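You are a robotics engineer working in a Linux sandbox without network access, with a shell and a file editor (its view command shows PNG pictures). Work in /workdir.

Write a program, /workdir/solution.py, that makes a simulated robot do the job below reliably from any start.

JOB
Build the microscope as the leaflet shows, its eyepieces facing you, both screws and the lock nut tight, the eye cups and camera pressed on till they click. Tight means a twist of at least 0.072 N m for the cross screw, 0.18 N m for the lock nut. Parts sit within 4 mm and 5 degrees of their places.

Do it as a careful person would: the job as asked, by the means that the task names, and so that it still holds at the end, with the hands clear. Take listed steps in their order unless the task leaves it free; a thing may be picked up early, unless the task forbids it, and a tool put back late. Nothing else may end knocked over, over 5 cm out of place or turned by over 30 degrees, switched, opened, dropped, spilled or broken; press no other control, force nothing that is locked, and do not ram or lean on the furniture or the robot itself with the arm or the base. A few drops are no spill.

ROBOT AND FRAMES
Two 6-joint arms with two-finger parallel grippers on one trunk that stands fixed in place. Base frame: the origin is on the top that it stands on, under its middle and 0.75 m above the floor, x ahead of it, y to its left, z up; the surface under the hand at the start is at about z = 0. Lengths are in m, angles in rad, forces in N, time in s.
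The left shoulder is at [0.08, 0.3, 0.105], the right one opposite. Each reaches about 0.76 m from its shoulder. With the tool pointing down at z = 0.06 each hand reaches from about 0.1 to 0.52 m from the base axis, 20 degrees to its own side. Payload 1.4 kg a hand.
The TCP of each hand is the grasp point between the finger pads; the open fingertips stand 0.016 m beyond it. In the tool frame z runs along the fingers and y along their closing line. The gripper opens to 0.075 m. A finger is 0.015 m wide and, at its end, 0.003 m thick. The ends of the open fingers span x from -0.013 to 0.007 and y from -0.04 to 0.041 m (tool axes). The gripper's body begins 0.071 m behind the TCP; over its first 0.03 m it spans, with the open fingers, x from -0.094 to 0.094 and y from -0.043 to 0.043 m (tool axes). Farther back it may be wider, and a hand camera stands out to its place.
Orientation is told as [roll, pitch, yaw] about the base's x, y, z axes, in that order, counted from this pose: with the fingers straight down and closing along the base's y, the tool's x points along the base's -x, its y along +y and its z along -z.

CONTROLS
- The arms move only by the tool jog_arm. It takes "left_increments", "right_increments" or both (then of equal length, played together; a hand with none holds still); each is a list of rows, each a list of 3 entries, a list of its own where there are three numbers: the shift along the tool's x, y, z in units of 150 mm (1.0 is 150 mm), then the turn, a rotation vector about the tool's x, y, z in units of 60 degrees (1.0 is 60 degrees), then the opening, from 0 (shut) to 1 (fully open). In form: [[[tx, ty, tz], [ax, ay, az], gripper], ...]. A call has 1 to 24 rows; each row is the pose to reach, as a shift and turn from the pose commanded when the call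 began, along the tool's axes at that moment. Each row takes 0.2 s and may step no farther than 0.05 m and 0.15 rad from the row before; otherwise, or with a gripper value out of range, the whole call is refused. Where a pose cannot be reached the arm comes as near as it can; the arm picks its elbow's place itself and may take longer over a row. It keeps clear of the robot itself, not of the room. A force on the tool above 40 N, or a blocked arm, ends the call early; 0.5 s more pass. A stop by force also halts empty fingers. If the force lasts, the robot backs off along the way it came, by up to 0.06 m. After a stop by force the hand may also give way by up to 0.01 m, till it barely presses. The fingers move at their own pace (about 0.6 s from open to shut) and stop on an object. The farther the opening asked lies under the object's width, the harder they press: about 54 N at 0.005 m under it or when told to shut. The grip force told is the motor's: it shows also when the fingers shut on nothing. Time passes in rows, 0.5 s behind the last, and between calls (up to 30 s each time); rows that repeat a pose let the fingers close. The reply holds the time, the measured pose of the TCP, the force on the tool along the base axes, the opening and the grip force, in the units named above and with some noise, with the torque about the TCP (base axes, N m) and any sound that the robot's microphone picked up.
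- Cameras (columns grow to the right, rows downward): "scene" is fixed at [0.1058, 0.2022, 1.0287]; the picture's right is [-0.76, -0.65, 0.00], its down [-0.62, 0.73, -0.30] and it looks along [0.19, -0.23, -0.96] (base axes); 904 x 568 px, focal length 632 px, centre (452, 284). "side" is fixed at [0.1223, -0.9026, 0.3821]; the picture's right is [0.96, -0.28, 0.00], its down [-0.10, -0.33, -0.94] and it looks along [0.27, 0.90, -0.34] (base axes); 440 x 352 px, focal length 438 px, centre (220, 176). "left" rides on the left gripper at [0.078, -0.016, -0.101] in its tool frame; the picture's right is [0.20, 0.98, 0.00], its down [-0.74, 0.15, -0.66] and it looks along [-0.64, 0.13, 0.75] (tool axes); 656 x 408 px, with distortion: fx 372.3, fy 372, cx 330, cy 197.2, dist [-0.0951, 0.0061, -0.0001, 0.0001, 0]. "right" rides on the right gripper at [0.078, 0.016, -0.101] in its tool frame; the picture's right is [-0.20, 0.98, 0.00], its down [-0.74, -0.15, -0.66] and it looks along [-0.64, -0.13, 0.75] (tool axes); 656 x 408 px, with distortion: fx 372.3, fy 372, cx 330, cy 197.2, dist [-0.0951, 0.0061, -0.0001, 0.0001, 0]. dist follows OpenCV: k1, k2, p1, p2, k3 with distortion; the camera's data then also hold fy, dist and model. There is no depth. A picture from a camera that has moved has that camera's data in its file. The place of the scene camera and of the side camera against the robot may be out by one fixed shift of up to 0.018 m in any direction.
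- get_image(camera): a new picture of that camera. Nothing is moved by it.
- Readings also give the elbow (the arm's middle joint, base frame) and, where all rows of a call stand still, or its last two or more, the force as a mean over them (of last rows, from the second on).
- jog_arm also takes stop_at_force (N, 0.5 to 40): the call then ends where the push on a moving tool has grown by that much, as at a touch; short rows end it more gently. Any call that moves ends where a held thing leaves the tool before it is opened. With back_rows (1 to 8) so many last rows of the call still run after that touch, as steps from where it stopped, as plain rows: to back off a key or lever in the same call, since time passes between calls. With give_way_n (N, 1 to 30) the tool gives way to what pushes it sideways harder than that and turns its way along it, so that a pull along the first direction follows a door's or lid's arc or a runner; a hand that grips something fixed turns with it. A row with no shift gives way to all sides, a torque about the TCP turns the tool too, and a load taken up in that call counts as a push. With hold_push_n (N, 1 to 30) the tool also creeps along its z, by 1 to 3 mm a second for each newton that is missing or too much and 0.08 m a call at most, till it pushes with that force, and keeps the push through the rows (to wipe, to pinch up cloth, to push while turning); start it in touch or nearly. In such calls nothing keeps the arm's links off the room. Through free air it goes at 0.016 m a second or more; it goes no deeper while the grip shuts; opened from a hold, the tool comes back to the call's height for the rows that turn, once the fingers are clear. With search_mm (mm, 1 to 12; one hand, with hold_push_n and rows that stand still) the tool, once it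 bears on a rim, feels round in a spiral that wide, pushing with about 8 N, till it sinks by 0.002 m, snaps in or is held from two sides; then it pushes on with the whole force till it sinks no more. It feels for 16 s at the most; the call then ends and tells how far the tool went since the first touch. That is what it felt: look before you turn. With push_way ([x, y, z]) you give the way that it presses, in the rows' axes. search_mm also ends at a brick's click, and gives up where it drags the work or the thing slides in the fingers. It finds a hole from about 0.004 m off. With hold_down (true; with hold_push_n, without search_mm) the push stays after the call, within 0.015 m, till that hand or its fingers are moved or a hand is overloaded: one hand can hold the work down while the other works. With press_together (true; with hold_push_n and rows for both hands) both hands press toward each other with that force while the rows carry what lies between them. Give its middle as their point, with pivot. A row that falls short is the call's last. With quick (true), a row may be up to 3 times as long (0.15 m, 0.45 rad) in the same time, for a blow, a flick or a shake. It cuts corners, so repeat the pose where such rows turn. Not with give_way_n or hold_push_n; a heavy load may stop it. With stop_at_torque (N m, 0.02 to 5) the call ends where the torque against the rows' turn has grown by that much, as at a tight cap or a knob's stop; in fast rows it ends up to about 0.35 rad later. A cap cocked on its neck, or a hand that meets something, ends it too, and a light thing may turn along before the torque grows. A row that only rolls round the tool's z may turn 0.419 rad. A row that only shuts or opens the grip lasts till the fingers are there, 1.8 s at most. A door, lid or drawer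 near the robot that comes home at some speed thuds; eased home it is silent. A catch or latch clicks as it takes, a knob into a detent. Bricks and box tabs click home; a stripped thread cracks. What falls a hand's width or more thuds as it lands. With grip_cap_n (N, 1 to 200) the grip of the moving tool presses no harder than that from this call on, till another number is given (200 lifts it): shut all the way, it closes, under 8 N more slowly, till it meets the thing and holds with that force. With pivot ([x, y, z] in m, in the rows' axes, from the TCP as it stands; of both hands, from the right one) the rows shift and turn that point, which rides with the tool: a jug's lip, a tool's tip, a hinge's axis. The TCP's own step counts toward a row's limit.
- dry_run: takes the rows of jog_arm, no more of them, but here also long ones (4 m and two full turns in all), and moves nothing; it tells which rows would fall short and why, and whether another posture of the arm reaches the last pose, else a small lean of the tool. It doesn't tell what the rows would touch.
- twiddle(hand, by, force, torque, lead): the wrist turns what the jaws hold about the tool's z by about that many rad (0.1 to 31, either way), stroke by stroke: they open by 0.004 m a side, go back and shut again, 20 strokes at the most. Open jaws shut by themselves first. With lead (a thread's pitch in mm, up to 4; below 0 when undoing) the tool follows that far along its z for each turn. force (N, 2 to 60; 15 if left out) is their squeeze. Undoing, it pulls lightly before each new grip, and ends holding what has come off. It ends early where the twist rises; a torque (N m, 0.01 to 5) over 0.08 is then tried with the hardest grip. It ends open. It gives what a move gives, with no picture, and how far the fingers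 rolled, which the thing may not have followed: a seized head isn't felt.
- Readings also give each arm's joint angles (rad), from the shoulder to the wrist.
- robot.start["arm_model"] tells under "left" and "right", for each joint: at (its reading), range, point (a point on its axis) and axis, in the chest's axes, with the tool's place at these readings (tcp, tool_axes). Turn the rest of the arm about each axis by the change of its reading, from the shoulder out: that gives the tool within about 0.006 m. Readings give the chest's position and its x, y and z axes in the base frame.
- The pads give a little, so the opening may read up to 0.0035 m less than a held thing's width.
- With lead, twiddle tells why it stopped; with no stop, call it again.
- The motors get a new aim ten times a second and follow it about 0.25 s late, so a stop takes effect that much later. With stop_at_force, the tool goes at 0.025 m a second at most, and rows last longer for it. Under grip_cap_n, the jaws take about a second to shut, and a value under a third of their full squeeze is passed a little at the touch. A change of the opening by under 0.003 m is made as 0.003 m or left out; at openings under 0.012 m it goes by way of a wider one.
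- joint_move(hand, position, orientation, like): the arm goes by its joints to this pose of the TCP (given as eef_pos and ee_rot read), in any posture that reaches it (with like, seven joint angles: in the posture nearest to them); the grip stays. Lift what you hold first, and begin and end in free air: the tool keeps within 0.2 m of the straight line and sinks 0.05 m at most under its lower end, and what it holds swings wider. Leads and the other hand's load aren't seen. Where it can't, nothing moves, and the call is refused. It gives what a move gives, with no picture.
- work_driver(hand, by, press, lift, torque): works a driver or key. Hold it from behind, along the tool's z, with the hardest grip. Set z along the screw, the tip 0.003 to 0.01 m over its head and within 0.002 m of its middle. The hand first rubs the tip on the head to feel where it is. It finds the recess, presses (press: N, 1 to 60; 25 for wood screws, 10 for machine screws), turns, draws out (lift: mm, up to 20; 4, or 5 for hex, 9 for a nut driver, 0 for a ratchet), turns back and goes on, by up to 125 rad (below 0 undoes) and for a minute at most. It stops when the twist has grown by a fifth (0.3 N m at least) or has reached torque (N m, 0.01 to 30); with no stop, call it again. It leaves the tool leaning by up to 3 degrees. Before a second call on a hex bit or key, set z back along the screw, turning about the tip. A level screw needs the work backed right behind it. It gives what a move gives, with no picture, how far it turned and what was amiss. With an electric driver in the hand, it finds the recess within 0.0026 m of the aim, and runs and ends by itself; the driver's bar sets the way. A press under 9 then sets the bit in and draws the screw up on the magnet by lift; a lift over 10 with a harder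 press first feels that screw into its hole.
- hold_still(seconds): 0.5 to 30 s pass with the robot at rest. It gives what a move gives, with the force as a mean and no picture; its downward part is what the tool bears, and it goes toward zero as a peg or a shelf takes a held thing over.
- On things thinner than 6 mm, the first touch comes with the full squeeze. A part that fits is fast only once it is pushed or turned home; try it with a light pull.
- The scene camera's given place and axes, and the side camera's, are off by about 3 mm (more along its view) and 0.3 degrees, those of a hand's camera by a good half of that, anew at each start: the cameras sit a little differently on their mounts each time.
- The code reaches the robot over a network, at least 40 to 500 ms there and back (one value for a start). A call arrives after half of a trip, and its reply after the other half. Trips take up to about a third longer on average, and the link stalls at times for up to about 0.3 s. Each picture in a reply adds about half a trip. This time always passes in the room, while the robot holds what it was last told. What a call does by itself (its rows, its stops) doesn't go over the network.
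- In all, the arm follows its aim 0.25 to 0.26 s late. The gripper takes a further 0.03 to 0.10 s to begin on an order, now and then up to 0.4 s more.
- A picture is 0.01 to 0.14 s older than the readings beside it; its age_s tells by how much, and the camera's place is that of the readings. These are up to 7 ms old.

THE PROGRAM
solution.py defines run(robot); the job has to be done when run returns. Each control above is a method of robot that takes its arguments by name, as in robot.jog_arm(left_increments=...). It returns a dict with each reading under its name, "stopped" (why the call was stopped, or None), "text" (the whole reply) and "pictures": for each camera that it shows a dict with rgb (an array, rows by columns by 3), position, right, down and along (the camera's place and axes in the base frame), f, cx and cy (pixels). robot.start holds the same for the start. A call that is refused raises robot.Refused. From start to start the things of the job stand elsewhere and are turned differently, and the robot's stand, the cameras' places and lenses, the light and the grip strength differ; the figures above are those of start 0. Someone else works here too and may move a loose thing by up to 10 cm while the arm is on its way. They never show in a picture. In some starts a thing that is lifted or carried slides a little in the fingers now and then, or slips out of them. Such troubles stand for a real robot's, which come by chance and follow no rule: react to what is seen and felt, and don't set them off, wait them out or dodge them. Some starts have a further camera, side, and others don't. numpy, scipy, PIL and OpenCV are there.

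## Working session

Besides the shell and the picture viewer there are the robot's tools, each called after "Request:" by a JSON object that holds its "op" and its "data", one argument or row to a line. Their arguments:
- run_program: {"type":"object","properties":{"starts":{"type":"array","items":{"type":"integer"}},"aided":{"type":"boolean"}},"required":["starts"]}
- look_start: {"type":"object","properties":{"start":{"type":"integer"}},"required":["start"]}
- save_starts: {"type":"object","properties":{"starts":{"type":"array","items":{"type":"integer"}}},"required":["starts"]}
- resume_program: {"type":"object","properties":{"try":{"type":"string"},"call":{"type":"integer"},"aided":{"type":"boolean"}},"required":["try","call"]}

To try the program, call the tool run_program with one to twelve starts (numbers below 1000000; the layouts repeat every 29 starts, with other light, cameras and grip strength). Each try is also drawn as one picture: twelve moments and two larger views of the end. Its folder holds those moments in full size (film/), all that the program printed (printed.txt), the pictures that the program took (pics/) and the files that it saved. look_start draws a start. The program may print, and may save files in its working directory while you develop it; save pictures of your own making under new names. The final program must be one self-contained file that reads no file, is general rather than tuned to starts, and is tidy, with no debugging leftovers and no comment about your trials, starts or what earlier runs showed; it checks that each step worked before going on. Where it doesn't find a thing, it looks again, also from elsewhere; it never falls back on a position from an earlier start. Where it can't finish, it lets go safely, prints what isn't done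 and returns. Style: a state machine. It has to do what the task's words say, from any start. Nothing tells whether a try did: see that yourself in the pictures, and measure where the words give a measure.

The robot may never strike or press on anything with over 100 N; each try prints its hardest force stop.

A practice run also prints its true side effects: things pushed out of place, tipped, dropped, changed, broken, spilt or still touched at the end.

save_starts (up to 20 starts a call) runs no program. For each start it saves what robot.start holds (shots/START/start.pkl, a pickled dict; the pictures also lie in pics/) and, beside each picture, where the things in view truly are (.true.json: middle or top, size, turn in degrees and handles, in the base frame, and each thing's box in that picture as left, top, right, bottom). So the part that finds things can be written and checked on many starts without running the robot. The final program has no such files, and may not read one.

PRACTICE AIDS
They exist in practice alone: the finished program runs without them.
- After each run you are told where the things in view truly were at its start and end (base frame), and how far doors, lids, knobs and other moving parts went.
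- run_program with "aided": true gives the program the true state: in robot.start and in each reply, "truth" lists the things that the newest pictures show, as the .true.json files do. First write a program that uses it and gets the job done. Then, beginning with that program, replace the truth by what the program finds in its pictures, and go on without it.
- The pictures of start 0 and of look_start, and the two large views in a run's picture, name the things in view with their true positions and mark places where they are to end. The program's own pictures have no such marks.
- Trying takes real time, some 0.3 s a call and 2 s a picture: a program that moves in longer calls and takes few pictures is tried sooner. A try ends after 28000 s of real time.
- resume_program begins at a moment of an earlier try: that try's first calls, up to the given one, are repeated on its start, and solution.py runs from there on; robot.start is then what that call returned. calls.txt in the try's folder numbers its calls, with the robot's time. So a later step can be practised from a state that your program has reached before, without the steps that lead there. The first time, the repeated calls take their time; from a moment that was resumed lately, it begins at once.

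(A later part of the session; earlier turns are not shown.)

```bash
cd /workdir && cat src/e_kin.py src/g_world.py
```

```text
from d_picture import *
# ---------------------------------------------------------------------------------------------
# The arms' kinematics. Joints: azimuth, shoulder, elbow, wrist pitch, wrist yaw, roll.

HANDS = ("right", "left")
OTHER = {"right": "left", "left": "right"}
ROOT = {"right": np.array([0.06, -0.3, 0.105]), "left": np.array([0.06, 0.3, 0.105])}
UPPER_ARM, FOREARM, WRIST, HAND, HAND_OFFSET, SHOULDER_OFFSET = 0.264, 0.2522, 0.0739, 0.1666, 0.044, 0.02
ELBOW_BEND = 0.2402
JOINT_LOW = np.array([-2.5, -1.0, 0.45, -1.5359, -1.5359, -2.0595])
JOINT_HIGH = np.array([2.5, 2.0595, 2.75, 1.5359, 1.5359, 2.0595])
STIFFNESS = np.array([80, 80, 80, 10, 10, 10])
MOUNT = {"right": nudge([0.0777, 0.0161, -0.101, -0.5147, -0.633, 1.690])}
MOUNT["left"] = np.diag([1, -1, 1, 1]) @ MOUNT["right"] @ np.diag([-1, 1, 1, 1])


def links(hand, q):
    """The frames of the turret, upper arm, forearm, wrist link, hand and tool."""
    turret = pose(ROOT[hand]) @ rz(q[0])
    upper = turret @ shift(SHOULDER_OFFSET, 0, 0) @ ry(q[1])
    fore = upper @ shift(0, 0, UPPER_ARM) @ ry(q[2] - ELBOW_BEND)
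    wrist = fore @ shift(0, 0, FOREARM) @ ry(q[3] + ELBOW_BEND)
    palm = wrist @ shift(0, 0, WRIST) @ rx(-q[4])
    return turret, upper, fore, wrist, palm, palm @ rz(q[5]) @ shift(HAND_OFFSET, 0, HAND)


def forward(hand, q):
    return links(hand, q)[5]


def joint_motions(hand, q):
    """The tool's small motion, in its own axes, for a turn of each joint."""
    frames = links(hand, q)
    back = inv(frames[5])
    axes = ((0, 5, 1), (1, 4, 1), (2, 4, 1), (3, 4, 1), (4, 3, -1), (4, 5, 1))
    return np.stack([sign * adjoint(back @ frames[link])[:, axis] for link, axis, sign in axes], 1)


def wrist_place(hand, T):
    return T[:3, 3] - HAND * T[:3, 2] - HAND_OFFSET * T[:3, 0] - ROOT[hand]


def wrist_azimuth(hand, T):
    return math.atan2(*wrist_place(hand, T)[1::-1])


def inverse(hand, T):
    """The joint angles for a tool pose, or None where it is too far."""
    x, y, z = wrist_place(hand, T)
    azimuth = math.atan2(y, x)
    local = rz(-azimuth) @ T
    yaw = math.asin(max(-1.0, min(1.0, local[1, 2])))
    pitch = wrap(math.atan2(local[0, 2], local[2, 2]) - 2.5) + 2.5
    r, h = math.hypot(x, y) - SHOULDER_OFFSET - WRIST * math.sin(pitch), z - WRIST * math.cos(pitch)
    cosine = (r * r + h * h - UPPER_ARM ** 2 - FOREARM ** 2) / (2 * UPPER_ARM * FOREARM)
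    if abs(cosine) > 1:
        return None
    bend = math.acos(cosine)
    shoulder = math.atan2(r, h) - math.atan2(FOREARM * math.sin(bend), UPPER_ARM + FOREARM * cosine)
    rolled = rx(yaw) @ ry(-pitch) @ local
    elbow = bend + ELBOW_BEND
    return np.array([azimuth, shoulder, elbow, pitch - shoulder - elbow, yaw, math.atan2(rolled[1, 0], rolled[0, 0])])


def joint_room(q):
    """How far the joints are from their nearest limit."""
    return -1.0 if q is None else float(min((q - JOINT_LOW).min(), (JOINT_HIGH - q).min()))


def told_pose(reply, hand):
    roll, pitch, yaw = reply[hand + "_ee_rot"]
    return pose(reply[hand + "_eef_pos"]) @ rz(yaw) @ ry(pitch) @ rx(roll) @ DOWN


def finger_hulls(hand, opening):
    """Convex pieces of the gripper that the hand's camera sees, in the tool frame."""
    tip = [(7.5, 0, 16), (7.5, 2.5, 16), (-6, 0, 17), (-6, 2.5, 17), (7.5, 6.3, -10), (7.5, 0.5, -10), (-24, 0, -10)]
    blade = [(7.5, 6.3, -10), (7.5, 0.5, -10), (-24, 0, -10), (-60, 0, -52), (7, 3, -52), (6.5, 24, -49),
             (6, 24.2, -59), (6, 24, -75), (6, 3, -75), (-60, 0, -75)]
    rack = [(x, y, z) for x in (6.5, -8) for y in (24, -35) for z in (-59.5, -80)]
    rail = [(x, y, z) for x in (3, -45) for y in (-52, 52) for z in (-67, -85)]
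    side = -1 if hand == "right" else 1
    pieces = [(np.array(piece) * MM + [0, opening / 2, 0]) * [1, s, 1] for piece in (tip, blade) for s in (1, -1)]
    return pieces + [(np.array(rack) * MM + [0, opening / 2, 0]) * [1, side, 1], np.array(rail) * MM]


def grid(xs, ys, zs):
    return np.stack(np.meshgrid(xs, ys, zs), -1).reshape(-1, 3)


def finger_points():
    """Points over the finger on the side of +y, its inner face at y = 0."""
    points = []
    for z in (16, 12, 7, 1, -6, -14, -23, -32, -41, -50, -59):
        back, thick = np.interp(-z, (-16, 58), (-6, -94)), np.interp(-z, (-16, 50), (3, 24))
        xs = np.linspace(7, back, max(int((7 - back) / (5 if z > -10 else 9)), 2) + 1)
        points += [(x, 0, z) for x in xs] + [(x, thick, z) for x in xs]
    return np.array(points) * MM


def hand_balls(hand, opening):
    """Rows of x, y, z and radius for the two fingers, then for the rest of the hand, in the tool frame."""
    finger = np.c_[FINGER + (0, opening / 2, 0), np.maximum(-FINGER[:, 2], 0) * 0.03]
    return np.vstack([finger, finger * (1, -1, 1, 1), PALM[hand]])


def palm_balls(hand):
    """Rows of x, y, z and radius that cover the gripper's body and its camera, in the tool frame."""
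    side = 1 if hand == "right" else -1
    rail = [(*p, 10) for p in grid(np.linspace(-84, -3, 7), np.linspace(-43, 43, 7), (-69, -80))]
    motor = [(-44, 0, z, 36) for z in (-105, -130, -155)]
    camera = [(x, 16 * side, z, r) for x, z, r in ((78, -101, 17), (85, -109, 17), (58, -110, 11), (42, -112, 11), (26, -112, 11), (10, -112, 11))]
    return np.array(rail + motor + camera) * MM


def arm_balls(frames):
    """Rows of x, y, z and radius that cover the upper arm, the forearm and the wrist."""
    _, upper, fore, wrist, palm, _ = frames
    places = np.array([T[:3, 3] for T in (upper, fore, wrist, palm)])
    return np.c_[np.vstack([ARM_SHARES @ places, apply(palm, (-0.065, 0, 0))]), ARM_RADII]


FINGER = finger_points()
FINGERTIP, TIP_CORNERS = np.array([0, 0, 16]) * MM, np.array([(7, 0, 16), (-6, 0, 16)]) * MM
PALM = {hand: palm_balls(hand) for hand in HANDS}
ARM_SHARES = np.array([np.roll((1 - s, s, 0, 0), k) for k, n in enumerate((5, 6, 2)) for s in np.arange(1, n + 1) / n])
ARM_RADII = np.array([0.055] * 11 + [0.045] * 3)
from f_belief import *
# ---------------------------------------------------------------------------------------------
# The things on the table, followed from picture to picture.

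HOVER = 17 * MM
SEEN, LIKELY, SURE = 0.45, 1.3, 1.55


def on_table(T, metres, degrees):
    """The covariance of a thing that rests on the table and may slide and turn there."""
    A = adjoint(inv(T) @ shift(T[0, 3], T[1, 3], 0))
    return A @ spread((metres, metres, 0.05 * MM), np.array([0.03, 0.03, degrees])) @ A.T


def loosely(shape, metres, degrees):
    """The covariance of a thing that may shift any way and turn about its middle."""
    A = adjoint(pose(shape.centre))
    return A @ spread(metres, degrees) @ A.T


def misheading(base):
    """The turn that makes the base face the robot."""
    return (math.pi / 2 - yaw_of(base.T)) % (2 * math.pi) - math.pi


class Thing(Frame):
    """A part or fixture.

    grain is the finest pixel size at which its kind has been checked and worth the best match found then.
    play is how it may move in its seat, and rise the way by which it comes free."""

    def __init__(self, belief, kind):
        super().__init__(belief, None, np.eye(4), np.zeros((6, 6)))
        self.kind, self.shape, self.known, self.grain, self.worth = kind, kind.shape, False, math.inf, 0.0
        self.play, self.rise = np.zeros((6, 6)), UP * HOVER

    @property
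    def loose(self):
        return self.parent is None and not any(getattr(other, "parent", None) is self for other in self.belief.members)

    @property
    def spins(self):
        return self.play[5, 5] > (2 * DEG) ** 2

    def spin(self):
        """The covariance of an unnoticed turn in its seat."""
        return np.diag(np.eye(6)[5] * self.play[5, 5])

    def put(self, T, metres, degrees):
        self.reset(None, T, on_table(T, metres, degrees if self.kind.folds or T[2, 2] < 0.9 else 0.1))
        self.known, self.rise = True, UP * HOVER

    def relabel(self, T):
        """Takes a pose that leaves the thing alike as its pose."""
        A, P = adjoint(inv(T) @ self.T), self.belief.P
        self.local = self.local @ inv(self.T) @ T
        P[self.slot] = A @ P[self.slot]
        P[:, self.slot] = P[:, self.slot] @ A.T

    def nudged(self):
        """The covariance of an unnoticed push or slip."""
        if self.parent is None:
            return on_table(self.T, 5 * MM, 6 if self.kind.folds or self.T[2, 2] < 0.9 else 0.1)
        return loosely(self.shape, 3 * MM, np.array([4, 4, 6 if self.kind.folds else 0.1]))


class View:
    """A picture, the camera that took it, and how well each thing was seen in it."""

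    def __init__(self, picture, camera):
        self.picture, self.camera = picture, camera
        self.quality, self.amount = {}, {}

    def shows(self, thing):
        return self.quality.get(thing, 0.0) > SEEN

    def lacks(self, thing, quality=SEEN):
        return thing in self.quality and self.amount[thing] > 20 and self.quality[thing] <= quality


ROBOT = [(STAND, np.eye(4))] + [(ARM_FOOT, shift(x, y, 0)) for x, y, _ in ROOT.values()]


def note(*words):
    pass


def desc(stance):
    return ""


class Table:
    """A map of where the table has been seen bare, where something unknown lies on it, and how smooth it has looked."""

    CELL, CORNER, SIZE, CLUTTER = 5 * MM, np.array([-0.06, -0.9]), (160, 300), 0.028

    def __init__(self):
        self.points = np.c_[np.indices(self.SIZE).reshape(2, -1).T * self.CELL + self.CORNER, np.zeros(np.prod(self.SIZE))]
        self.bare, self.taken = np.zeros(self.SIZE, bool), np.zeros(self.SIZE, bool)
        self.room, self.smoothness = np.ones(self.SIZE), np.zeros(self.SIZE, int)

    def spacing(self, mask):
        return cv2.distanceTransform(mask.astype(np.uint8), cv2.DIST_L2, 5).clip(0, 200) * self.CELL

    def around(self, things):
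        """The cells under and next to these things."""
        named = np.zeros(self.SIZE, np.uint8)
        for thing in things:
            cells = (apply(thing.T, thing.kind.skin)[:, :2] - self.CORNER) / self.CELL
            cv2.fillConvexPoly(named, cv2.convexHull(np.round(cells[:, ::-1]).astype(np.int32)), 1)
        return self.spacing(named == 0) <= 0.02

    def mark(self, bare, taken, marred, things):
        self.smoothness = np.clip(self.smoothness + np.where(marred, -2, bare).reshape(self.SIZE), -3, 1)
        self.bare |= bare.reshape(self.SIZE)
        self.taken = (self.taken | taken.reshape(self.SIZE)) & ~self.around(things)
        self.room = self.spacing(self.bare | ~self.taken)

    def vacate(self, thing):
        """Where a part has stood, another can stand."""
        self.smoothness[self.around([thing])] = 1

    def distances(self, points):
        """How far points are from the table and from the unknown things on it."""
        i, j = np.clip(np.round((points[:, :2] - self.CORNER) / self.CELL).astype(int), 0, np.array(self.SIZE) - 1).T
        return np.minimum(points[:, 2], np.hypot(self.room[i, j], np.maximum(points[:, 2] - self.CLUTTER, 0)))

    def clear_points(self, radius):
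        x, y, _ = self.points.T
        return self.points[(self.spacing(self.smoothness > 0).ravel() > radius) & (x > 0.05) & (x < 0.62)][::3]

    def shun(self, point):
        self.smoothness[(np.linalg.norm(self.points[:, :2] - point[:2], axis=1) < 0.02).reshape(self.SIZE)] = -3


class World:
    def __init__(self, start):
        self.belief = Belief()
        self.tools = {hand: Tool(self.belief, hand, inverse(hand, told_pose(start, hand))) for hand in HANDS}
        self.cameras = {hand: tool.camera for hand, tool in self.tools.items()}
        self.cameras["scene"] = Frame(self.belief, None, camera_pose(start["pictures"]["scene"]), spread(10 * MM, 0.5))
        self.things = [Thing(self.belief, kind) for kind in [BASE, *(step.kind for step in STEPS), BLOCK, LEAFLET, LEAFLET]]
        self.base, self.table, self.refused, self.mirages = self.things[0], Table(), [], []
        self.clicked = self.thudded = False
        self.rng = np.random.default_rng(0)
        self.blanks = {hand: Picture(start["pictures"][hand]) for hand in HANDS}

    def listen(self, reply):
        heard = " ".join(line for line in reply["text"].splitlines() if line.startswith("heard"))
        self.clicked |= "click" in heard or "snap" in heard
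        self.thudded |= "thud" in heard

    def refuses(self, hand, q):
        """Whether an attempt has failed at about these joint angles."""
        return any(hand == other and np.abs(q - p).max() < 0.2 for other, p in self.refused)

    def doubt_in(self, thing):
        """Gives up a thing's place. It will take a better match to find it there again."""
        thing.known = False
        self.mirages.append((thing.kind, thing.T[:3, 3]))

    def worth_needed(self, kind, T):
        count = sum(other is kind and norm(place - T[:3, 3]) < 0.02 for other, place in self.mirages)
        return min(LIKELY + 0.08 * count, SURE)

    def doubtful(self):
        return [thing for thing in self.movable() if thing.worth < SURE]

    def known(self):
        return [thing for thing in self.things if thing.known]

    def movable(self):
        return [thing for thing in self.known() if thing.loose and thing.kind.grips]

    def built(self):
        return [thing for thing in self.known() if thing is self.base or isinstance(thing.parent, Thing)]

    def coming(self, kind):
        """The shapes and poses of the parts that are still to be built on before the last one of a kind is fetched."""
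        poses, bodies = {"base": self.base.T @ rz(misheading(self.base) * self.askance())}, []
        for step in STEPS[:max(k for k, step in enumerate(STEPS) if step.kind is kind)]:
            poses[step.name] = poses[step.carrier] @ step.seat
            bodies.append((step.kind.shape, poses[step.name]))
        return bodies[len(self.built()) - 1:]

    def askance(self):
        """Whether the base has to be turned to face the robot."""
        return abs(misheading(self.base)) > 16 * DEG

    def may_hold(self, place):
        """Whether a place is near enough to the base for a part of its kit to lie there."""
        return abs(place[1] - self.base.T[1, 3]) < 0.52 if self.base.known else place[1] < 0.45

    def obstacles(self, without=None):
        """The shapes and poses of the known things. Where the next kit's leaflet has not been made out, it is given room."""
        bodies = [(thing.shape, thing.T) for thing in self.known() if thing is not without]
        if self.base.known and not any(thing.known and not self.may_hold(thing.T[:3, 3]) for thing in self.things[-2:]):
            bodies.append((LEAFLET.shape, shift(0.52, self.base.T[1, 3] + 0.72, 0)))
        return bodies

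    def unknown_height(self):
        """How high the tallest part stands that has not been found."""
        return max([t.shape.high[2] for t in self.things[:-3] if not t.known], default=0.0)

    def hide_fingers(self, picture, hand, opening):
        for hull in finger_hulls(hand, opening):
            picture.cover(apply(inv(self.cameras[hand].local), hull), 4, picture.free)

    def blank(self, hand, opening):
        """A picture that only tells which part of a hand camera's view the fingers leave free."""
        picture = copy.copy(self.blanks[hand])
        picture.free = picture.free.copy()
        self.hide_fingers(picture, hand, opening)
        return picture

    def view(self, data, name):
        """Makes a view of a camera's picture, with the robot masked out."""
        picture, camera = Picture(data), self.cameras[name]
        back = inv(camera.T)
        for hand, tool in self.tools.items():
            if hand == name:
                self.hide_fingers(picture, hand, tool.width)
            else:
                picture.cover_balls(moved(back, tool.balls(tool.q, tool.width)))
        return View(picture, camera)

    def fit(self, view, thing, extra=0.0):
        back = inv(view.camera.T)
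        bodies = [(t.shape, t.T) for t in [thing] + [t for t in view.amount if t is not thing and t.known]] + ROBOT
        return Fit(view.picture, [(shape, back @ T) for shape, T in bodies], thing.doubt(view.camera) + extra)

    def observe(self, view, thing, steady=False):
        """Fits a thing to a view and corrects the belief by it. A steady thing is sought farther off only if it isn't seen."""
        best, tool = self.fit(view, thing), view.camera.parent
        view.amount[thing] = best.amount
        if best.amount < 6:
            return
        may_stray = best.amount > (60 if thing is self.base else 15) and not isinstance(thing.parent, Thing)
        if best.solve().quality < (SEEN if steady else 0.7) and may_stray:
            wide = self.fit(view, thing, thing.nudged()).solve()
            moves = best.edges.jacobian(view.picture, best.guess) @ (wide.x - best.x)
            if wide.quality > max(best.quality + 0.15, 0.7 if steady else 0.55) and np.abs(moves).max() > 2.5:
                note("  nudged", thing.kind.name, best.quality, wide.quality, wide.x)
                thing.loosen(thing.nudged())
                if tool and not any(view.shows(t) and t.parent is not tool for t in view.quality):
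                    tool.loosen(6 * tool.wobble())
                best = wide
        view.quality[thing] = best.quality if best.misfit < 40 else 0.0
        if view.shows(thing):
            self.belief.observe(thing.against(view.camera)[1], *best.information())

    def seek(self, view, thing, poses, doubt):
        """Tries a thing that is seen badly, together with what rides on it, at other poses against its parent."""
        local, group = thing.local, [thing] + [t for t in view.amount if t.parent is thing]
        carried = [adjoint(inv(t.T) @ thing.T) for t in group]
        share = (thing.doubt(thing.parent) + doubt) @ np.linalg.pinv(thing.doubt(view.camera) + doubt)
        now = np.average([view.quality.get(t, 0.0) for t in group], weights=[view.amount.get(t, 0.0) + 1 for t in group])
        found = [(max(0.55, now + 0.15), None)]
        for thing.local in poses:
            fits = [self.fit(view, t, A @ doubt @ A.T) for t, A in zip(group, carried)]
            seen = [fit.solve() for fit in fits if fit.amount > 15]
            if seen:
                quality = np.average([fit.quality for fit in seen], weights=[fit.amount for fit in seen])
                found.append((quality, thing.local @ nudge(share @ fits[0].x) if fits[0] in seen else thing.local))
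        quality, T = max(found, key=lambda f: f[0])
        thing.local = local if T is None else T
        note("  sought", thing.kind.name, now, max([f[0] for f in found[1:]], default=0), twist(inv(local) @ thing.local))
        if T is not None:
            thing.loosen(doubt)
            for t in group:
                self.observe(view, t)

    def follow(self, view, steady=None):
        """Fits the known things to a view, the plainest first."""
        back = inv(view.camera.T)
        view.amount = {t: 0.0 for t in self.known() if view.picture.may_show(apply(back @ t.T, t.shape.centre), t.shape.radius)}
        amounts = {t: self.fit(view, t).amount * (3 if t.kind is BASE else 1) for t in view.amount if t.kind is not LEAFLET}
        for thing in sorted(amounts, key=lambda t: -amounts[t]):
            self.observe(view, thing, thing is steady)
        return view
```

```bash
cd /workdir && cat src/h_space.py src/j_arm.py
```

```text
from h_find import *
# ---------------------------------------------------------------------------------------------
# Keeping clear of things, and paths round them.

FAR, ROOMY = 0.03, 0.014
OPEN_HAND = {hand: hand_balls(hand, 75 * MM) for hand in HANDS}
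PARK = {"right": np.array([-1.2, -0.3, 1.6, 1.0, 0, 0]), "left": np.array([1.2, -0.3, 1.6, 1.0, 0, 0])}


class Space:
    """What one arm has to keep clear of: the table up to a floor, these (shape, pose) pairs and the other arm.

    The robot keeps clear of itself in any case, so the room that it asks for may be reckoned with some lenience."""

    def __init__(self, world, hand, bodies, parked=False, floor=0.0, lenience=0.0):
        self.tool, other = world.tools[hand], world.tools[OTHER[hand]]
        self.table, self.floor, self.rng, self.lenience = world.table, floor, world.rng, lenience
        frames = other.frames(PARK[other.hand] if parked else other.q)
        self.other = np.vstack([arm_balls(frames), [*apply(frames[5], (-0.02, 0, -0.07)), 0.11]])
        self.bodies = [(shape, inv(T)) for shape, T in [*bodies, *ROBOT]]
        self.centres = np.array([apply(inv(back), shape.centre) for shape, back in self.bodies])
        self.radii = np.array([shape.radius for shape, _ in self.bodies])

    def distances(self, balls, count=None):
        """How far each ball is from the first count bodies, up to FAR."""
        P, r = balls[:, :3], balls[:, 3]
        d = np.minimum(self.table.distances(P) - r, FAR)
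        middle = (P.min(0) + P.max(0)) / 2
        reach = (np.linalg.norm(P - middle, axis=1) + r).max() + FAR
        for k in np.flatnonzero((np.linalg.norm(self.centres - middle, axis=1) < self.radii + reach)[:count]):
            shape, back = self.bodies[k]
            outside = np.maximum(np.abs(apply(back, P) - shape.centre) - (shape.high - shape.centre), 0)
            j = np.flatnonzero(np.sqrt((outside * outside).sum(1)) - r < d)
            if len(j):
                d[j] = np.minimum(d[j], shape.distance(apply(back, P[j])) - r[j])
        for *centre, radius in self.other[np.linalg.norm(self.other[:, :3] - middle, axis=1) < self.other[:, 3] + reach]:
            d = np.minimum(d, np.linalg.norm(P - centre, axis=1) - r - radius - 0.01)
        return d

    def from_feet(self, q, place):
        """The robot keeps its hand out of a zone round each arm's foot. It goes by its readings and reckons with open fingers."""
        foot = ROOT["left" if place[1] > 0 else "right"] * (1, 1, 0)
        if norm(place - foot) > 0.32:
            return FAR
        balls = moved(forward(self.tool.hand, q), OPEN_HAND[self.tool.hand])
        return (FOOT_ZONE.distance(balls[:, :3] - foot) - balls[:, 3]).min()

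    def gaps(self, q, opening, load=None, T=None):
        """The clearance of the fingers with their load, that of the rest of the arm, and the height over the floor."""
        frames = self.tool.frames(q)
        balls = hand_balls(self.tool.hand, opening)
        if load is not None:
            balls = np.vstack([np.c_[load, np.zeros(len(load))], balls])
        T = frames[5] if T is None else T
        balls = moved(T, balls)
        d, n = self.distances(balls), len(PALM[self.tool.hand])
        arm = arm_balls(frames)
        hand = moved(frames[5], PALM[self.tool.hand][-7:])
        own = np.linalg.norm(hand[:, None, :3] - arm[:8, :3], axis=2) - hand[:, 3:] - arm[:8, 3] + 0.01
        stretch = frames[0][:3, 0] @ (frames[4][:3, 3] - frames[0][:3, 3]) - 0.04
        pole = (np.hypot(arm[2:, 0], arm[2:, 1]) - arm[2:, 3]).min() - POLE.outer[0]
        robot = min(own.min(), pole + self.lenience, self.from_feet(q, T[:3, 3])) + self.lenience
        body = min(d[-n:].min(), self.distances(arm[2:], -len(ROBOT)).min(), stretch, robot)
        return d[:-n].min(), body, (balls[:, 2] - balls[:, 3]).min() - self.floor

    def retreat(self, q, opening, load):
        """Joint steps along the shortest straight way out of a tight place. The tool tilts where a joint is at its end."""
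        T, gaps = forward(self.tool.hand, q), np.array(self.gaps(q, opening, load))
        low, high, found = np.minimum(q, JOINT_LOW + 0.05), np.maximum(q, JOINT_HIGH - 0.05), []
        for way in (-T[:3, 2], unit(UP - T[:3, 2]), UP, unit(-T[:3, 2] * (1, 1, 0))) if gaps[:2].min() < ROOMY else ():
            steps = [q]
            while len(steps) < 15:
                p, X = steps[-1], pose(way * 0.012 * len(steps)) @ T
                for _ in range(3):
                    J, error = joint_motions(self.tool.hand, p), twist(inv(forward(self.tool.hand, p)) @ X)
                    scale = np.array([1, 1, 1, 0.05, 0.05, 0.05])
                    step = np.linalg.lstsq(J * scale[:, None], error * scale, rcond=None)[0]
                    J[:, (p + step < low) | (p + step > high)] = 0
                    p = p + np.linalg.lstsq(J * scale[:, None], error * scale, rcond=None)[0]
                now = np.array(self.gaps(p, opening, load))
                if (now < np.minimum(gaps - 1.5 * MM, ROOMY)).any() or np.abs(p - steps[-1]).max() > 0.15 or joint_room(p) < 0:
                    break
                steps.append(p)
                if now[:2].min() > ROOMY:
                    found.append(steps[1:])
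                    break
        return min(found, key=len, default=[])

    def path(self, start, goal, opening, load=None):
        """Joint waypoints from start to goal, or None."""
        direct = self.route(start, goal, opening, load, 0)
        if direct:
            return direct
        first, last = ([q] + self.retreat(q, opening, load) for q in (start, goal))
        middle = self.route(first[-1], last[-1], opening, load, 600)
        return middle and first[1:] + middle + last[-2::-1]

    def route(self, start, goal, opening, load, attempts):
        """Grows random trees from both ends till they meet. The room asked for grows with the distance from the ends."""
        ends = np.array([start, goal])
        tight = np.array([self.gaps(q, opening, load) for q in ends]) - 0.5 * MM

        def free(q):
            away = np.abs(ends - q).max(1, keepdims=True)
            return (self.gaps(q, opening, load) >= np.minimum(tight + 0.04 * away, ROOMY).min(0)).all()

        def joined(a, b):
            n = int(np.abs(b - a) @ (0.5, 0.5, 0.4, 0.25, 0.2, 0.13) / 0.012) + 1
            return all(free(a + (b - a) * (k + 1) / n) for k in sorted(range(n), key=lambda k: -((k + 1) & -(k + 1))))

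        if joined(start, goal):
            return [goal]
        rng, trees = self.rng, ([(start, None)], [(goal, None)])
        for attempt in range(attempts):
            side = attempt % 2
            here, there = (tree[rng.integers(len(tree))][0] for tree in (trees[side], trees[1 - side]))
            aim = here + (there - here) * rng.uniform(0, 0.7)
            aim = aim + rng.normal((0, -0.15, -0.1, -0.1, 0, 0), 0.08 + attempt / 400)
            aim, tips = np.clip(aim, JOINT_LOW + 0.08, JOINT_HIGH - 0.08), []
            for tree in (trees[side], trees[1 - side]):
                node = min(tree, key=lambda node: norm(node[0] - aim))
                if not joined(node[0], aim):
                    break
                tips.append((aim, node))
                tree.append(tips[-1])
            if len(tips) == 2:
                first, second = (chain(tip) for tip in tips[::1 - 2 * side])
                points = first[::-1] + second[1:]
                kept = [0]
                while kept[-1] < len(points) - 1:
                    i = kept[-1]
                    kept.append(next(j for j in range(len(points) - 1, i, -1) if j == i + 1 or joined(points[i], points[j])))
                return [points[i] for i in kept[1:]]
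        return None


def chain(node):
    return [node[0]] + (chain(node[1]) if node[1] else [])
from i_plan import *
# ---------------------------------------------------------------------------------------------
# Moving an arm. Goals are true poses of the tool; what is sent is in terms of its readings.

FULL = 75 * MM


class Trouble(Exception):
    """Something has not gone as planned."""

    weight = 1


class Stuck(Trouble):
    """No way to go on is found among the things as they are believed to stand."""

    weight = 4


class Lost(Trouble):
    """A thing is not where it was believed to be."""

    def __init__(self, thing):
        super().__init__("the %s is not in its place" % thing.kind.name)
        self.thing = thing


class Arm:
    def __init__(self, robot, world, hand):
        self.robot, self.world, self.hand, self.tool = robot, world, hand, world.tools[hand]
        self.aim = self.told = told_pose(robot.start, hand)
        self.opening, self.cap, self.reply, self.holding = FULL, 200, robot.start, 0.0
        self.lead, self.camera_offsets, self.grasp = np.zeros(6), [], None
        self.read_picture(robot.start["pictures"][hand])

    def read_picture(self, data):
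        """A picture's camera data are a newer reading of the pose, with a small fixed offset."""
        T = camera_pose(data) @ inv(MOUNT[self.hand])
        self.camera_offsets.append(T[:3, 3] - told_pose(self.reply, self.hand)[:3, 3])
        self.told = pose(-np.median(self.camera_offsets, 0)) @ T
        self.tool.read(self.told)

    @property
    def held(self):
        return next((thing for thing in self.world.known() if thing.parent is self.tool), None)

    @property
    def force(self):
        return np.array(self.reply[self.hand + "_wrist_force"])

    def play(self, goals, **options):
        """Sends poses as rows, and tells whether all of them were played."""
        poses = [self.aim]
        for T in goals:
            x = twist(inv(poses[-1]) @ T)
            n = int(max(norm(x[:3]) / 0.045, norm(x[3:]) / 0.14)) + 1
            poses += [poses[-1] @ nudge(x * (i + 1) / n) for i in range(n)]
        for k in range(1, len(poses), 20):
            steps = [twist(inv(self.aim) @ T) for T in poses[k:k + 20]]
            rows = [[(x[:3] / 0.15).tolist(), (x[3:] / (60 * DEG)).tolist(), self.opening / FULL] for x in steps]
            self.reply = self.robot.jog_arm(**{self.hand + "_increments": rows}, **options)
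            azimuths = np.array([wrist_azimuth(self.hand, T) for T in poses[k:k + 20]])
            swings = [a for a in azimuths[-1] - azimuths if abs(a) > 0.6 * DEG]
            self.aim, self.told = poses[k:k + 20][-1], told_pose(self.reply, self.hand)
            self.tool.read(self.told, swings[-1] if swings else 0.0)
            self.tool.width = self.reply[self.hand + "_gripper_width"]
            self.world.listen(self.reply)
            if self.held and self.tool.width < self.holding - 4 * MM:
                self.aim = self.told
                raise Lost(self.held)
            if self.reply["stopped"] or "out of reach" in self.reply["text"] or "would meet" in self.reply["text"]:
                self.aim = self.told
                return False
        return True

    def joints_for(self, T):
        q = self.tool.joints_for(T)
        if joint_room(q) < -0.03:
            raise Trouble("the %s arm does not reach" % self.hand)
        return q

    def command(self, T, push=None):
        """The pose to ask for so that the tool truly comes to T, and there pushes with the fingertips if it is to."""
        q = self.joints_for(T)
        X = forward(self.hand, q if push is None else np.clip(q + self.tool.leading(q, FINGERTIP, push), JOINT_LOW, JOINT_HIGH))
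        return pose(X[:3, 3] + self.lead[:3], rotation(self.lead[3:]) @ X[:3, :3])

    def glide(self, goals, pace=0.01, **options):
        """Goes along straight lines through the goals, by pace metres a row."""
        poses = []
        for start, T in zip([self.tool.T] + goals, goals):
            x = twist(inv(start) @ T)
            n = int(max(norm(x[:3]) / pace, norm(x[3:]) / min(10 * pace, 0.12))) + 1
            poses += [self.command(between(start, T, (k + 1) / n)) for k in range(n)]
        return self.play(poses, **options)

    def settle(self, T, tolerance, point=(0, 0, 0), axis=UP):
        """Creeps to T till a point of the tool is within tolerance of its place there, and less nearly along an axis.

        Small shifts come out more exactly than turns do, so the tool is turned only where it has to be.
        Where something holds it up, it doesn't push on."""
        tries = []
        for _ in range(8):
            q, place = self.joints_for(T), apply(self.told, point)
            X = forward(self.hand, q)
            error, turn = apply(X, point) - place, rotvec(X[:3, :3] @ self.told[:3, :3].T)
            turn = 0.8 * turn * (norm(turn) > 0.5 * DEG + 5 * tolerance)
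            if norm(error - 0.5 * axis * (axis @ error)) < tolerance and not turn.any() or norm(self.aim[:3, 3] - X[:3, 3]) > 0.025:
                break
            tries.append((norm(error), self.aim))
            if len(tries) > 2 and 1 * MM < tries[-1][0] > 0.6 * tries[-3][0]:
                note("   held up", error * 1000)
                self.play([tries[-3][1]])
                break
            swing = wrist_azimuth(self.hand, pose(error) @ self.told) - self.tool.q[0]
            q[0] += (self.tool.slack + math.copysign(Tool.PLAY, swing)) * (abs(swing) > 0.04 * DEG)
            if not self.play([pose(apply(forward(self.hand, q), point) - place) @ about(place, nudge(np.r_[0, 0, 0, turn])) @ self.aim]):
                break
        self.keep_aim(T)

    def keep_aim(self, T):
        """Takes the present command as the one that brings the tool to T."""
        X = forward(self.hand, self.joints_for(T))
        self.lead = np.r_[self.aim[:3, 3] - X[:3, 3], rotvec(self.aim[:3, :3] @ X[:3, :3].T)]

    def travel(self, q, opening=None, floor=0.0):
        """Goes to these joint readings on a path that is clear of everything."""
        held = self.held
        space = Space(self.world, self.hand, self.world.obstacles(held), floor=floor)
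        if held:
            path = space.path(self.tool.q, q, self.tool.width, apply(held.local, held.kind.skin))
        else:
            self.opening = self.opening if opening is None else opening
            path = space.path(self.tool.q, q, max(self.opening, self.tool.width))
        if path is None:
            self.world.refused.append((self.hand, q))
            raise Trouble("the %s arm finds no free path" % self.hand)
        poses, start = [], inverse(self.hand, self.aim)
        for a, b in zip([self.tool.q if start is None else start] + path, path):
            poses += joint_rows(self.hand, a, b)
        self.lead = np.zeros(6)
        if not self.play(poses) and np.abs(self.tool.q - q).max() > 0.06:
            self.world.refused.append((self.hand, q))
            raise Trouble("the %s arm was stopped on its way" % self.hand)
        self.aim = between(self.aim, self.told, 0.25)

    def grip(self, opening, cap=None, then=(), **options):
        """Opens or shuts the fingers, then goes on through some poses. Gives the width."""
        self.opening = opening
        if cap is not None and cap != self.cap:
            self.cap = options["grip_cap_n"] = cap
        self.play([self.aim, *then], **options)
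        return self.tool.width


def joint_rows(hand, a, b):
    """Tool poses along a line of joint angles, with a gentle start and end."""
    frames = [forward(hand, a + (b - a) * s) for s in np.linspace(0, 1, 13)]
    steps = np.array([twist(inv(A) @ B) for A, B in zip(frames, frames[1:])])
    rows = 12 * max(np.linalg.norm(steps[:, :3], axis=1).max() / 0.04, np.linalg.norm(steps[:, 3:], axis=1).max() / 0.125)
    speeds = np.r_[0.25, 0.6, np.ones(max(math.ceil(rows - 1.7), 0)), 0.55, 0.22, 0.08] if rows > 0.35 else np.ones(1)
    return [forward(hand, a + (b - a) * s) for s in np.cumsum(speeds) / speeds.sum()]
```

```bash
cd /workdir && cat src/k_hands.py
```

```text
from j_arm import *
# ---------------------------------------------------------------------------------------------
# Looking, picking and putting.

POSTURES = [rz(heading * DEG) @ ry(-lean * DEG) @ DOWN @ rz(roll * DEG)
            for heading in range(0, 360, 20) for lean in (0, 15, 30, 45) for roll in (0, 45, -45, 90, -90, 135, -135, 180)
            if lean or not roll]
LOOKOUTS = np.array([(0.5, 0.3), (0.2, 0.3), (0.18, 0.1), (0.45, 0.1), (0.47, -0.12), (0.17, -0.1), (0.18, -0.29), (0.48, -0.3)])


class Hands:
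    def __init__(self, robot):
        self.robot, self.world = robot, World(robot.start)
        self.arms = {hand: Arm(robot, self.world, hand) for hand in HANDS}

    def look(self, camera, steady=None):
        reply = self.robot.get_image(camera=camera)
        data = reply["pictures"][camera]
        self.world.listen(reply)
        if camera in self.arms:
            self.arms[camera].read_picture(data)
        view = self.world.follow(self.world.view(data, camera), steady)
        for thing in self.world.built():
            if thing.spins and view.lacks(thing):
                self.world.seek(view, thing, [thing.local @ rz(a * DEG) for a in (-6, 6, -14, 14, -24, 24, -36, 36)], thing.spin())
        return view

    def look_at_load(self, arm, steady=False):
        """Looks at the held thing, which may have slid or swung between the pads."""
        thing, spot = arm.held, arm.grasp.spot
        view, size = self.look(arm.hand, thing if steady else None), min(thing.shape.radius, 0.035)
        if view.quality.get(thing, 1.0) < (SEEN if steady else 0.55) and thing.kind is not SCREW:
            down, A = -arm.tool.T[2, :3] * (1, 0, 1), adjoint(inv(thing.local) @ pose(spot))
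            poses = [pose(down * drop * size) @ about(spot, ry(angle * DEG)) @ thing.local
                     for drop in (0, 0.25, 0.5) for angle in (0, -12, 12, -24, 24)]
            self.world.seek(view, thing, poses, A @ spread(np.array([0.12 * size, 0.5 * MM, 0.12 * size]), np.array([3, 5, 3])) @ A.T)
        return view

    def park(self, hand):
        arm = self.arms[hand]
        if np.abs(arm.tool.q - PARK[hand]).max() > 0.1:
            arm.travel(PARK[hand], FULL, self.world.unknown_height())

    def park_both(self):
        for hand in sorted(HANDS, key=lambda hand: -norm(self.arms[hand].tool.q - PARK[hand])):
            self.park(hand)

    def use(self, hand):
        self.park(OTHER[hand])
        return self.arms[hand]

    def viewpoint(self, hand, point, distances, wish, floor=0.0):
        """Joints at which the hand's camera looks at a point. wish gives a cost for the line of sight."""
        tool, options = self.world.tools[hand], []
        space = Space(self.world, hand, self.world.obstacles(), True, floor)
        ray = MOUNT[hand][:3, :3] @ unit(np.array([0, -0.18, 1]))
        for k, distance in enumerate(distances):
            for R in POSTURES:
                T = pose(point) @ R @ pose(-MOUNT[hand][:3, 3] - ray * distance)
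                q = tool.rough_joints(T) if T[2, 3] > floor + 0.03 else None
                if joint_room(q) > 0.1 and not self.world.refuses(hand, q):
                    options.append((wish(R[:3, :3] @ ray) + 0.15 * norm(q - tool.q) + 0.2 * k, len(options), q))
        return next((q for _, _, q in sorted(options)[:150] if min(space.gaps(q, FULL)) > 0.02), None)

    def inspect(self, point, wish, hand="right", distances=(0.17, 0.21, 0.26)):
        """Looks at a point from near by with a hand's camera."""
        q = self.viewpoint(hand, point, distances, wish)
        if q is not None:
            self.use(hand).travel(q, FULL)
        return self.look(hand)

    def search(self, camera, fallen=False):
        search = Search(self.world, self.look(camera))
        search.run(fallen)
        return search.strangers

    def search_at(self, point, distance, slant=(0, 0), fallen=False):
        """Searches round a point of the table with a hand's camera. Gives the places of what it can't name."""
        floor, sight = self.world.unknown_height(), unit(np.r_[slant, -1.0])
        for hand in HANDS if point[1] < 0.08 else HANDS[::-1]:
            q = self.viewpoint(hand, np.r_[point[:2], 0], distance + np.arange(4) * 0.05, lambda ray: angle_between(ray, sight), floor)
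            if q is not None:
                self.use(hand).travel(q, FULL, floor)
                return self.search(hand, fallen)
        return []

    def survey(self):
        """Looks over the whole table."""
        for camera in ("scene", *HANDS):
            search = Search(self.world, self.world.follow(self.world.view(self.robot.start["pictures"][camera], camera)))
            search.run()
        for hand, arm in self.arms.items():
            arm.play(joint_rows(hand, arm.tool.q, arm.tool.q - (0, 0.4, 0, 0, 0, 0)))
            self.park(hand)
        self.search("scene")
        self.find([self.world.base], np.array([0.35, -0.3]))
        self.look_round()

    def look_round(self):
        for point in self.lookouts():
            self.search_at(point, 0.3)
        self.find(self.world.things[:-3], self.world.base.T[:2, 3])

    def lookouts(self):
        base = self.world.base
        return np.clip(LOOKOUTS + (0, base.T[1, 3] if base.known else -0.25), -0.75, 0.6)

    def find(self, things, near):
        """Searches round a place, then wherever something unnamed lies, from new sides till the things are found."""
        for distance, slant in ((0.26, (0, 0)), (0.2, (0.5, -0.4)), (0.24, (0.3, 0.7))):
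            if all(thing.known for thing in things):
                return
            strangers, seen = self.search_at(near, distance, slant, True), [near]
            if not all(thing.known for thing in things):
                self.park_both()
                strangers += self.search("scene", True) + [thing.T[:3, 3] for thing in self.world.doubtful()]
            while not all(thing.known for thing in things):
                places = [(norm(p[:2] - near) + cost, p[:2]) for group, cost in ((strangers, 0), (self.lookouts(), 0.3)) for p in group
                          if min(norm(p[:2] - other) for other in seen) > 0.07 and -0.02 < p[0] < 0.7 and self.world.may_hold(p)]
                if not places:
                    break
                seen.append(min(places, key=lambda place: place[0])[1])
                strangers += self.search_at(seen[-1], distance, slant, True)

    def forget(self, thing):
        """Takes a thing to be somewhere on the table near where it was. A hand that had it opens."""
        arm = next((arm for arm in self.arms.values() if arm.held is thing), None)
        thing.attach(None)
        self.world.doubt_in(thing)
        if arm:
            arm.tool.load = 0.0
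            arm.grip(min(arm.holding + 7 * MM, FULL))

    def examine(self, thing, step, skipped=0):
        """Looks at a fitted part till it has been seen well, first from where the hand is unless that is skipped. Tells how well.

        The height of a shallow part shows only from the side."""
        middle, carrier, best = apply(thing.T, thing.shape.centre), thing.parent, 0.0
        hand = max(HANDS, key=lambda hand: norm(self.arms[hand].tool.q - PARK[hand]))
        for other in (thing, carrier):
            other.loosen(other.spin() / 4)
        wishes = (None, lambda ray: abs(ray[2] + (0.7 if step.spins else 0.3)), lambda ray: abs(ray[2] + 0.8) + abs(ray[1] - 0.4),
                  lambda ray: abs(ray[2] + 0.5) + abs(ray[1] + 0.6))
        for k, wish in list(enumerate(wishes))[skipped:]:
            view = self.inspect(middle, wish) if wish else self.look(hand)
            if k and carrier.spins and not view.shows(thing) and not view.shows(carrier):
                self.world.seek(view, carrier, [carrier.local @ rz(angle * DEG) for angle in range(0, 360, 10)], carrier.spin())
            if k and not view.shows(thing):
                poses = [step.seat @ shift(0, 0, z) @ rz(angle * DEG) for z in np.arange(0, step.depth + 5 * MM, 8 * MM)
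                         for angle in (range(0, 360 // thing.kind.folds, 12) if step.spins else (0,))]
                self.world.seek(view, thing, poses, thing.nudged())
            best = max(best, view.quality.get(thing, 0.0))
            note("result", view.quality.get(thing), view.amount.get(thing), step.offset(thing), np.sqrt(np.diag(thing.doubt(thing.parent))))
            if view.shows(thing) and (k or step.depth > 5 * MM):
                break
        if best < (0.55 if self.world.thudded else 0.42):
            raise Lost(thing)
        return best

    def finds_in_seat(self, thing, step, carrier):
        """Whether a part that was lost over its seat has dropped into it."""
        step.place(thing, carrier)
        with contextlib.suppress(Lost):
            if self.examine(thing, step, 1) > 0.6:
                return True
        self.forget(thing)
        return False

    def vouches(self, view, thing):
        """Whether a near view shows a thing where it is believed to be. A screw is easily mistaken, so it is checked anew."""
        if thing.kind is SCREW and thing.loose and thing in view.quality:
            search = Search(self.world, view)
            if search.maps is not None:
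                search.review(thing)
        return thing.known and view.shows(thing)

    def pick(self, thing, stance):
        arm = self.seize(thing, stance)
        arm.tool.load = thing.kind.mass
        if thing.T[2, 3] < 0.01:
            self.world.table.vacate(thing)
        arm.glide([pose(thing.rise) @ arm.tool.T], 5 * MM)

    def draw_in(self, thing, stance):
        """Draws a ring toward the arm with the shut fingertips."""
        arm, pull = self.reach_for(thing, stance), stance.grip.pull
        T = shift(0, 0, -1.5 * MM) @ arm.tool.T
        arm.glide([T, pose(pull) @ T], 3 * MM)
        thing.put(pose(0.9 * pull) @ thing.T, 6 * MM, 0.1)
        self.withdraw(arm, stance)
        self.inspect(apply(thing.T, thing.shape.centre), lambda ray: 2 * ray[2], arm.hand)

    def reach_for(self, thing, stance):
        """Brings the fingers to a thing. One that the coming hand sees badly is first checked from above."""
        arm, grip, middle = self.use(stance.hand), stance.grip.T, apply(stance.T, thing.shape.centre)
        thing.relabel(min((thing.T @ turn for turn in thing.kind.turns), key=lambda T: norm(T - stance.T)))

        def goal(back):
            return pose(stance.way * back) @ thing.T @ grip

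        def check_place():
            if np.linalg.norm(apply(thing.T, thing.kind.skin) - apply(stance.T, thing.kind.skin), axis=1).max() > 8 * MM:
                raise Trouble("the %s has moved" % thing.kind.name)

        def seen(checked):
            view = self.look(arm.hand, thing if checked else None)
            found = view.quality.get(thing, 1.0) > 0.2 if checked else self.vouches(view, thing)
            check_place()
            return found

        def reach(back, tolerance):
            arm.settle(goal(back), tolerance)
            if norm((goal(back) - arm.tool.T)[:3, 3]) > tolerance + 3 * MM:
                self.world.refused.append((arm.hand, arm.joints_for(goal(0))))
                arm.glide([goal(stance.standoff)])
                raise Trouble("the hand does not come to the %s" % thing.kind.name)

        grazing = unit((goal(0) @ MOUNT[arm.hand])[:3, 3] - middle)[2] < 0.45
        for checked in (True,) if grazing else (False, True):
            if checked and not self.vouches(self.inspect(middle, lambda ray: 2 * ray[2], arm.hand), thing):
                raise Lost(thing)
            check_place()
            arm.travel(arm.joints_for(goal(stance.standoff)), stance.opening)
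            if seen(checked):
                break
            if checked or not thing.known:
                raise Lost(thing)
        reach(stance.standoff, 2 * MM)
        arm.glide([goal(14 * MM)])
        seen(True)
        reach(14 * MM, 1 * MM)
        arm.glide([goal(0)], 5 * MM)
        reach(0, 0.7 * MM)
        return arm

    def seize(self, thing, stance):
        arm = self.reach_for(thing, stance)
        width = arm.grip(stance.grip.squash and stance.grip.width - stance.grip.squash, 200)
        note("grip", thing.kind.name, width, twist(inv(thing.T @ stance.grip.T) @ arm.tool.T))
        if abs(width - stance.grip.width + 1.3 * MM) > min(3.5 * MM, 0.16 * stance.grip.width):
            arm.grip(stance.opening)
            self.withdraw(arm, stance)
            raise Lost(thing)
        self.clasp(arm, thing, stance.grip)
        return arm

    def clasp(self, arm, thing, grip):
        """Takes in that the closing fingers have centred the thing and squared it to themselves."""
        thing.attach(arm.tool)
        thing.local, grip = thing.local @ grip.T @ inv(grip.held.T), grip.held
        A = adjoint(inv(thing.local))
        thing.loosen(A @ spread(np.array([0.3, 3, 0.3]) * MM, np.array([2, 0.5, 2])) @ A.T)
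        axes = np.eye(6)[[1, 3, 5]]
        arm.tool.measure(thing, axes @ twist(thing.local @ grip.T), np.diag([0.3 * MM, 0.5 * DEG, 0.5 * DEG]) ** 2, axes)
        arm.grasp, arm.holding = grip, arm.tool.width

    def release(self, arm, stance, parent):
        thing = arm.held
        thing.attach(parent)
        arm.tool.load = 0.0
        arm.grip(stance.opening)
        return thing

    def withdraw(self, arm, stance):
        T = arm.tool.T
        arm.glide([pose(stance.way * 8 * MM) @ T], 4 * MM)
        arm.glide([pose(stance.way * stance.standoff) @ T])

    def put(self, stance):
        """Sets the held thing down on the table."""
        arm = self.arms[stance.hand]
        thing = arm.held

        def goal(height):
            return pose(UP * height) @ stance.T @ inv(thing.local)

        arm.travel(arm.joints_for(goal(HOVER)))
        self.look_at_load(arm)
        note("load", thing.kind.name, twist(thing.local @ stance.grip.T))
        arm.settle(goal(HOVER), 2 * MM)
        arm.glide([goal(4 * MM), goal(-1.5 * MM)], 4 * MM)
        note("put", thing.kind.name, twist(inv(stance.T) @ thing.T))
        miss = apply(thing.T - stance.T, thing.shape.centre)
        if miss[2] > 4 * MM or norm(miss[:2]) > 12 * MM:
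            self.world.table.shun(apply(stance.T, thing.shape.centre))
            arm.glide([pose(UP * HOVER) @ arm.tool.T], 5 * MM)
            raise Trouble("the %s does not come down on the table" % thing.kind.name)
        self.release(arm, stance, None)
        thing.put(shift(*(thing.T - stance.T)[:2, 3], 0) @ stance.T, 1.5 * MM, 2 if thing.kind.folds else 0.1)
        self.withdraw(arm, stance)
        self.look(arm.hand)

    def put_away(self, arm, pick):
        """Sets the held thing down, as it now lies in the fingers, on a free spot near where it came from."""
        hold = copy.copy(pick)
        hold.grip = arm.grasp.shifted(inv(arm.held.local))
        for method, stance in ((Planner, hold), (TightPlanner, hold), (TightPlanner, pick)):
            planner = method(self.world, arm.held)
            errand = planner.transfer([stance], planner.spots(pick.T[:3, 3]))
            if errand:
                return self.put(errand.goal)
        if pick.T[2, 3] > 0.01:
            raise Stuck("there is no place to put the %s down" % arm.held.kind.name)
        return self.put(pick)

    def lower_and_open(self):
        """The last resort: a held thing is lowered till it rests on something, and let go."""
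        for arm in self.arms.values():
            if arm.held:
                drop = apply(arm.held.T, arm.held.kind.skin)[:, 2].min()
                arm.glide([shift(0, 0, -drop) @ arm.tool.T], 5 * MM, stop_at_force=10)
                self.forget(arm.held)
```

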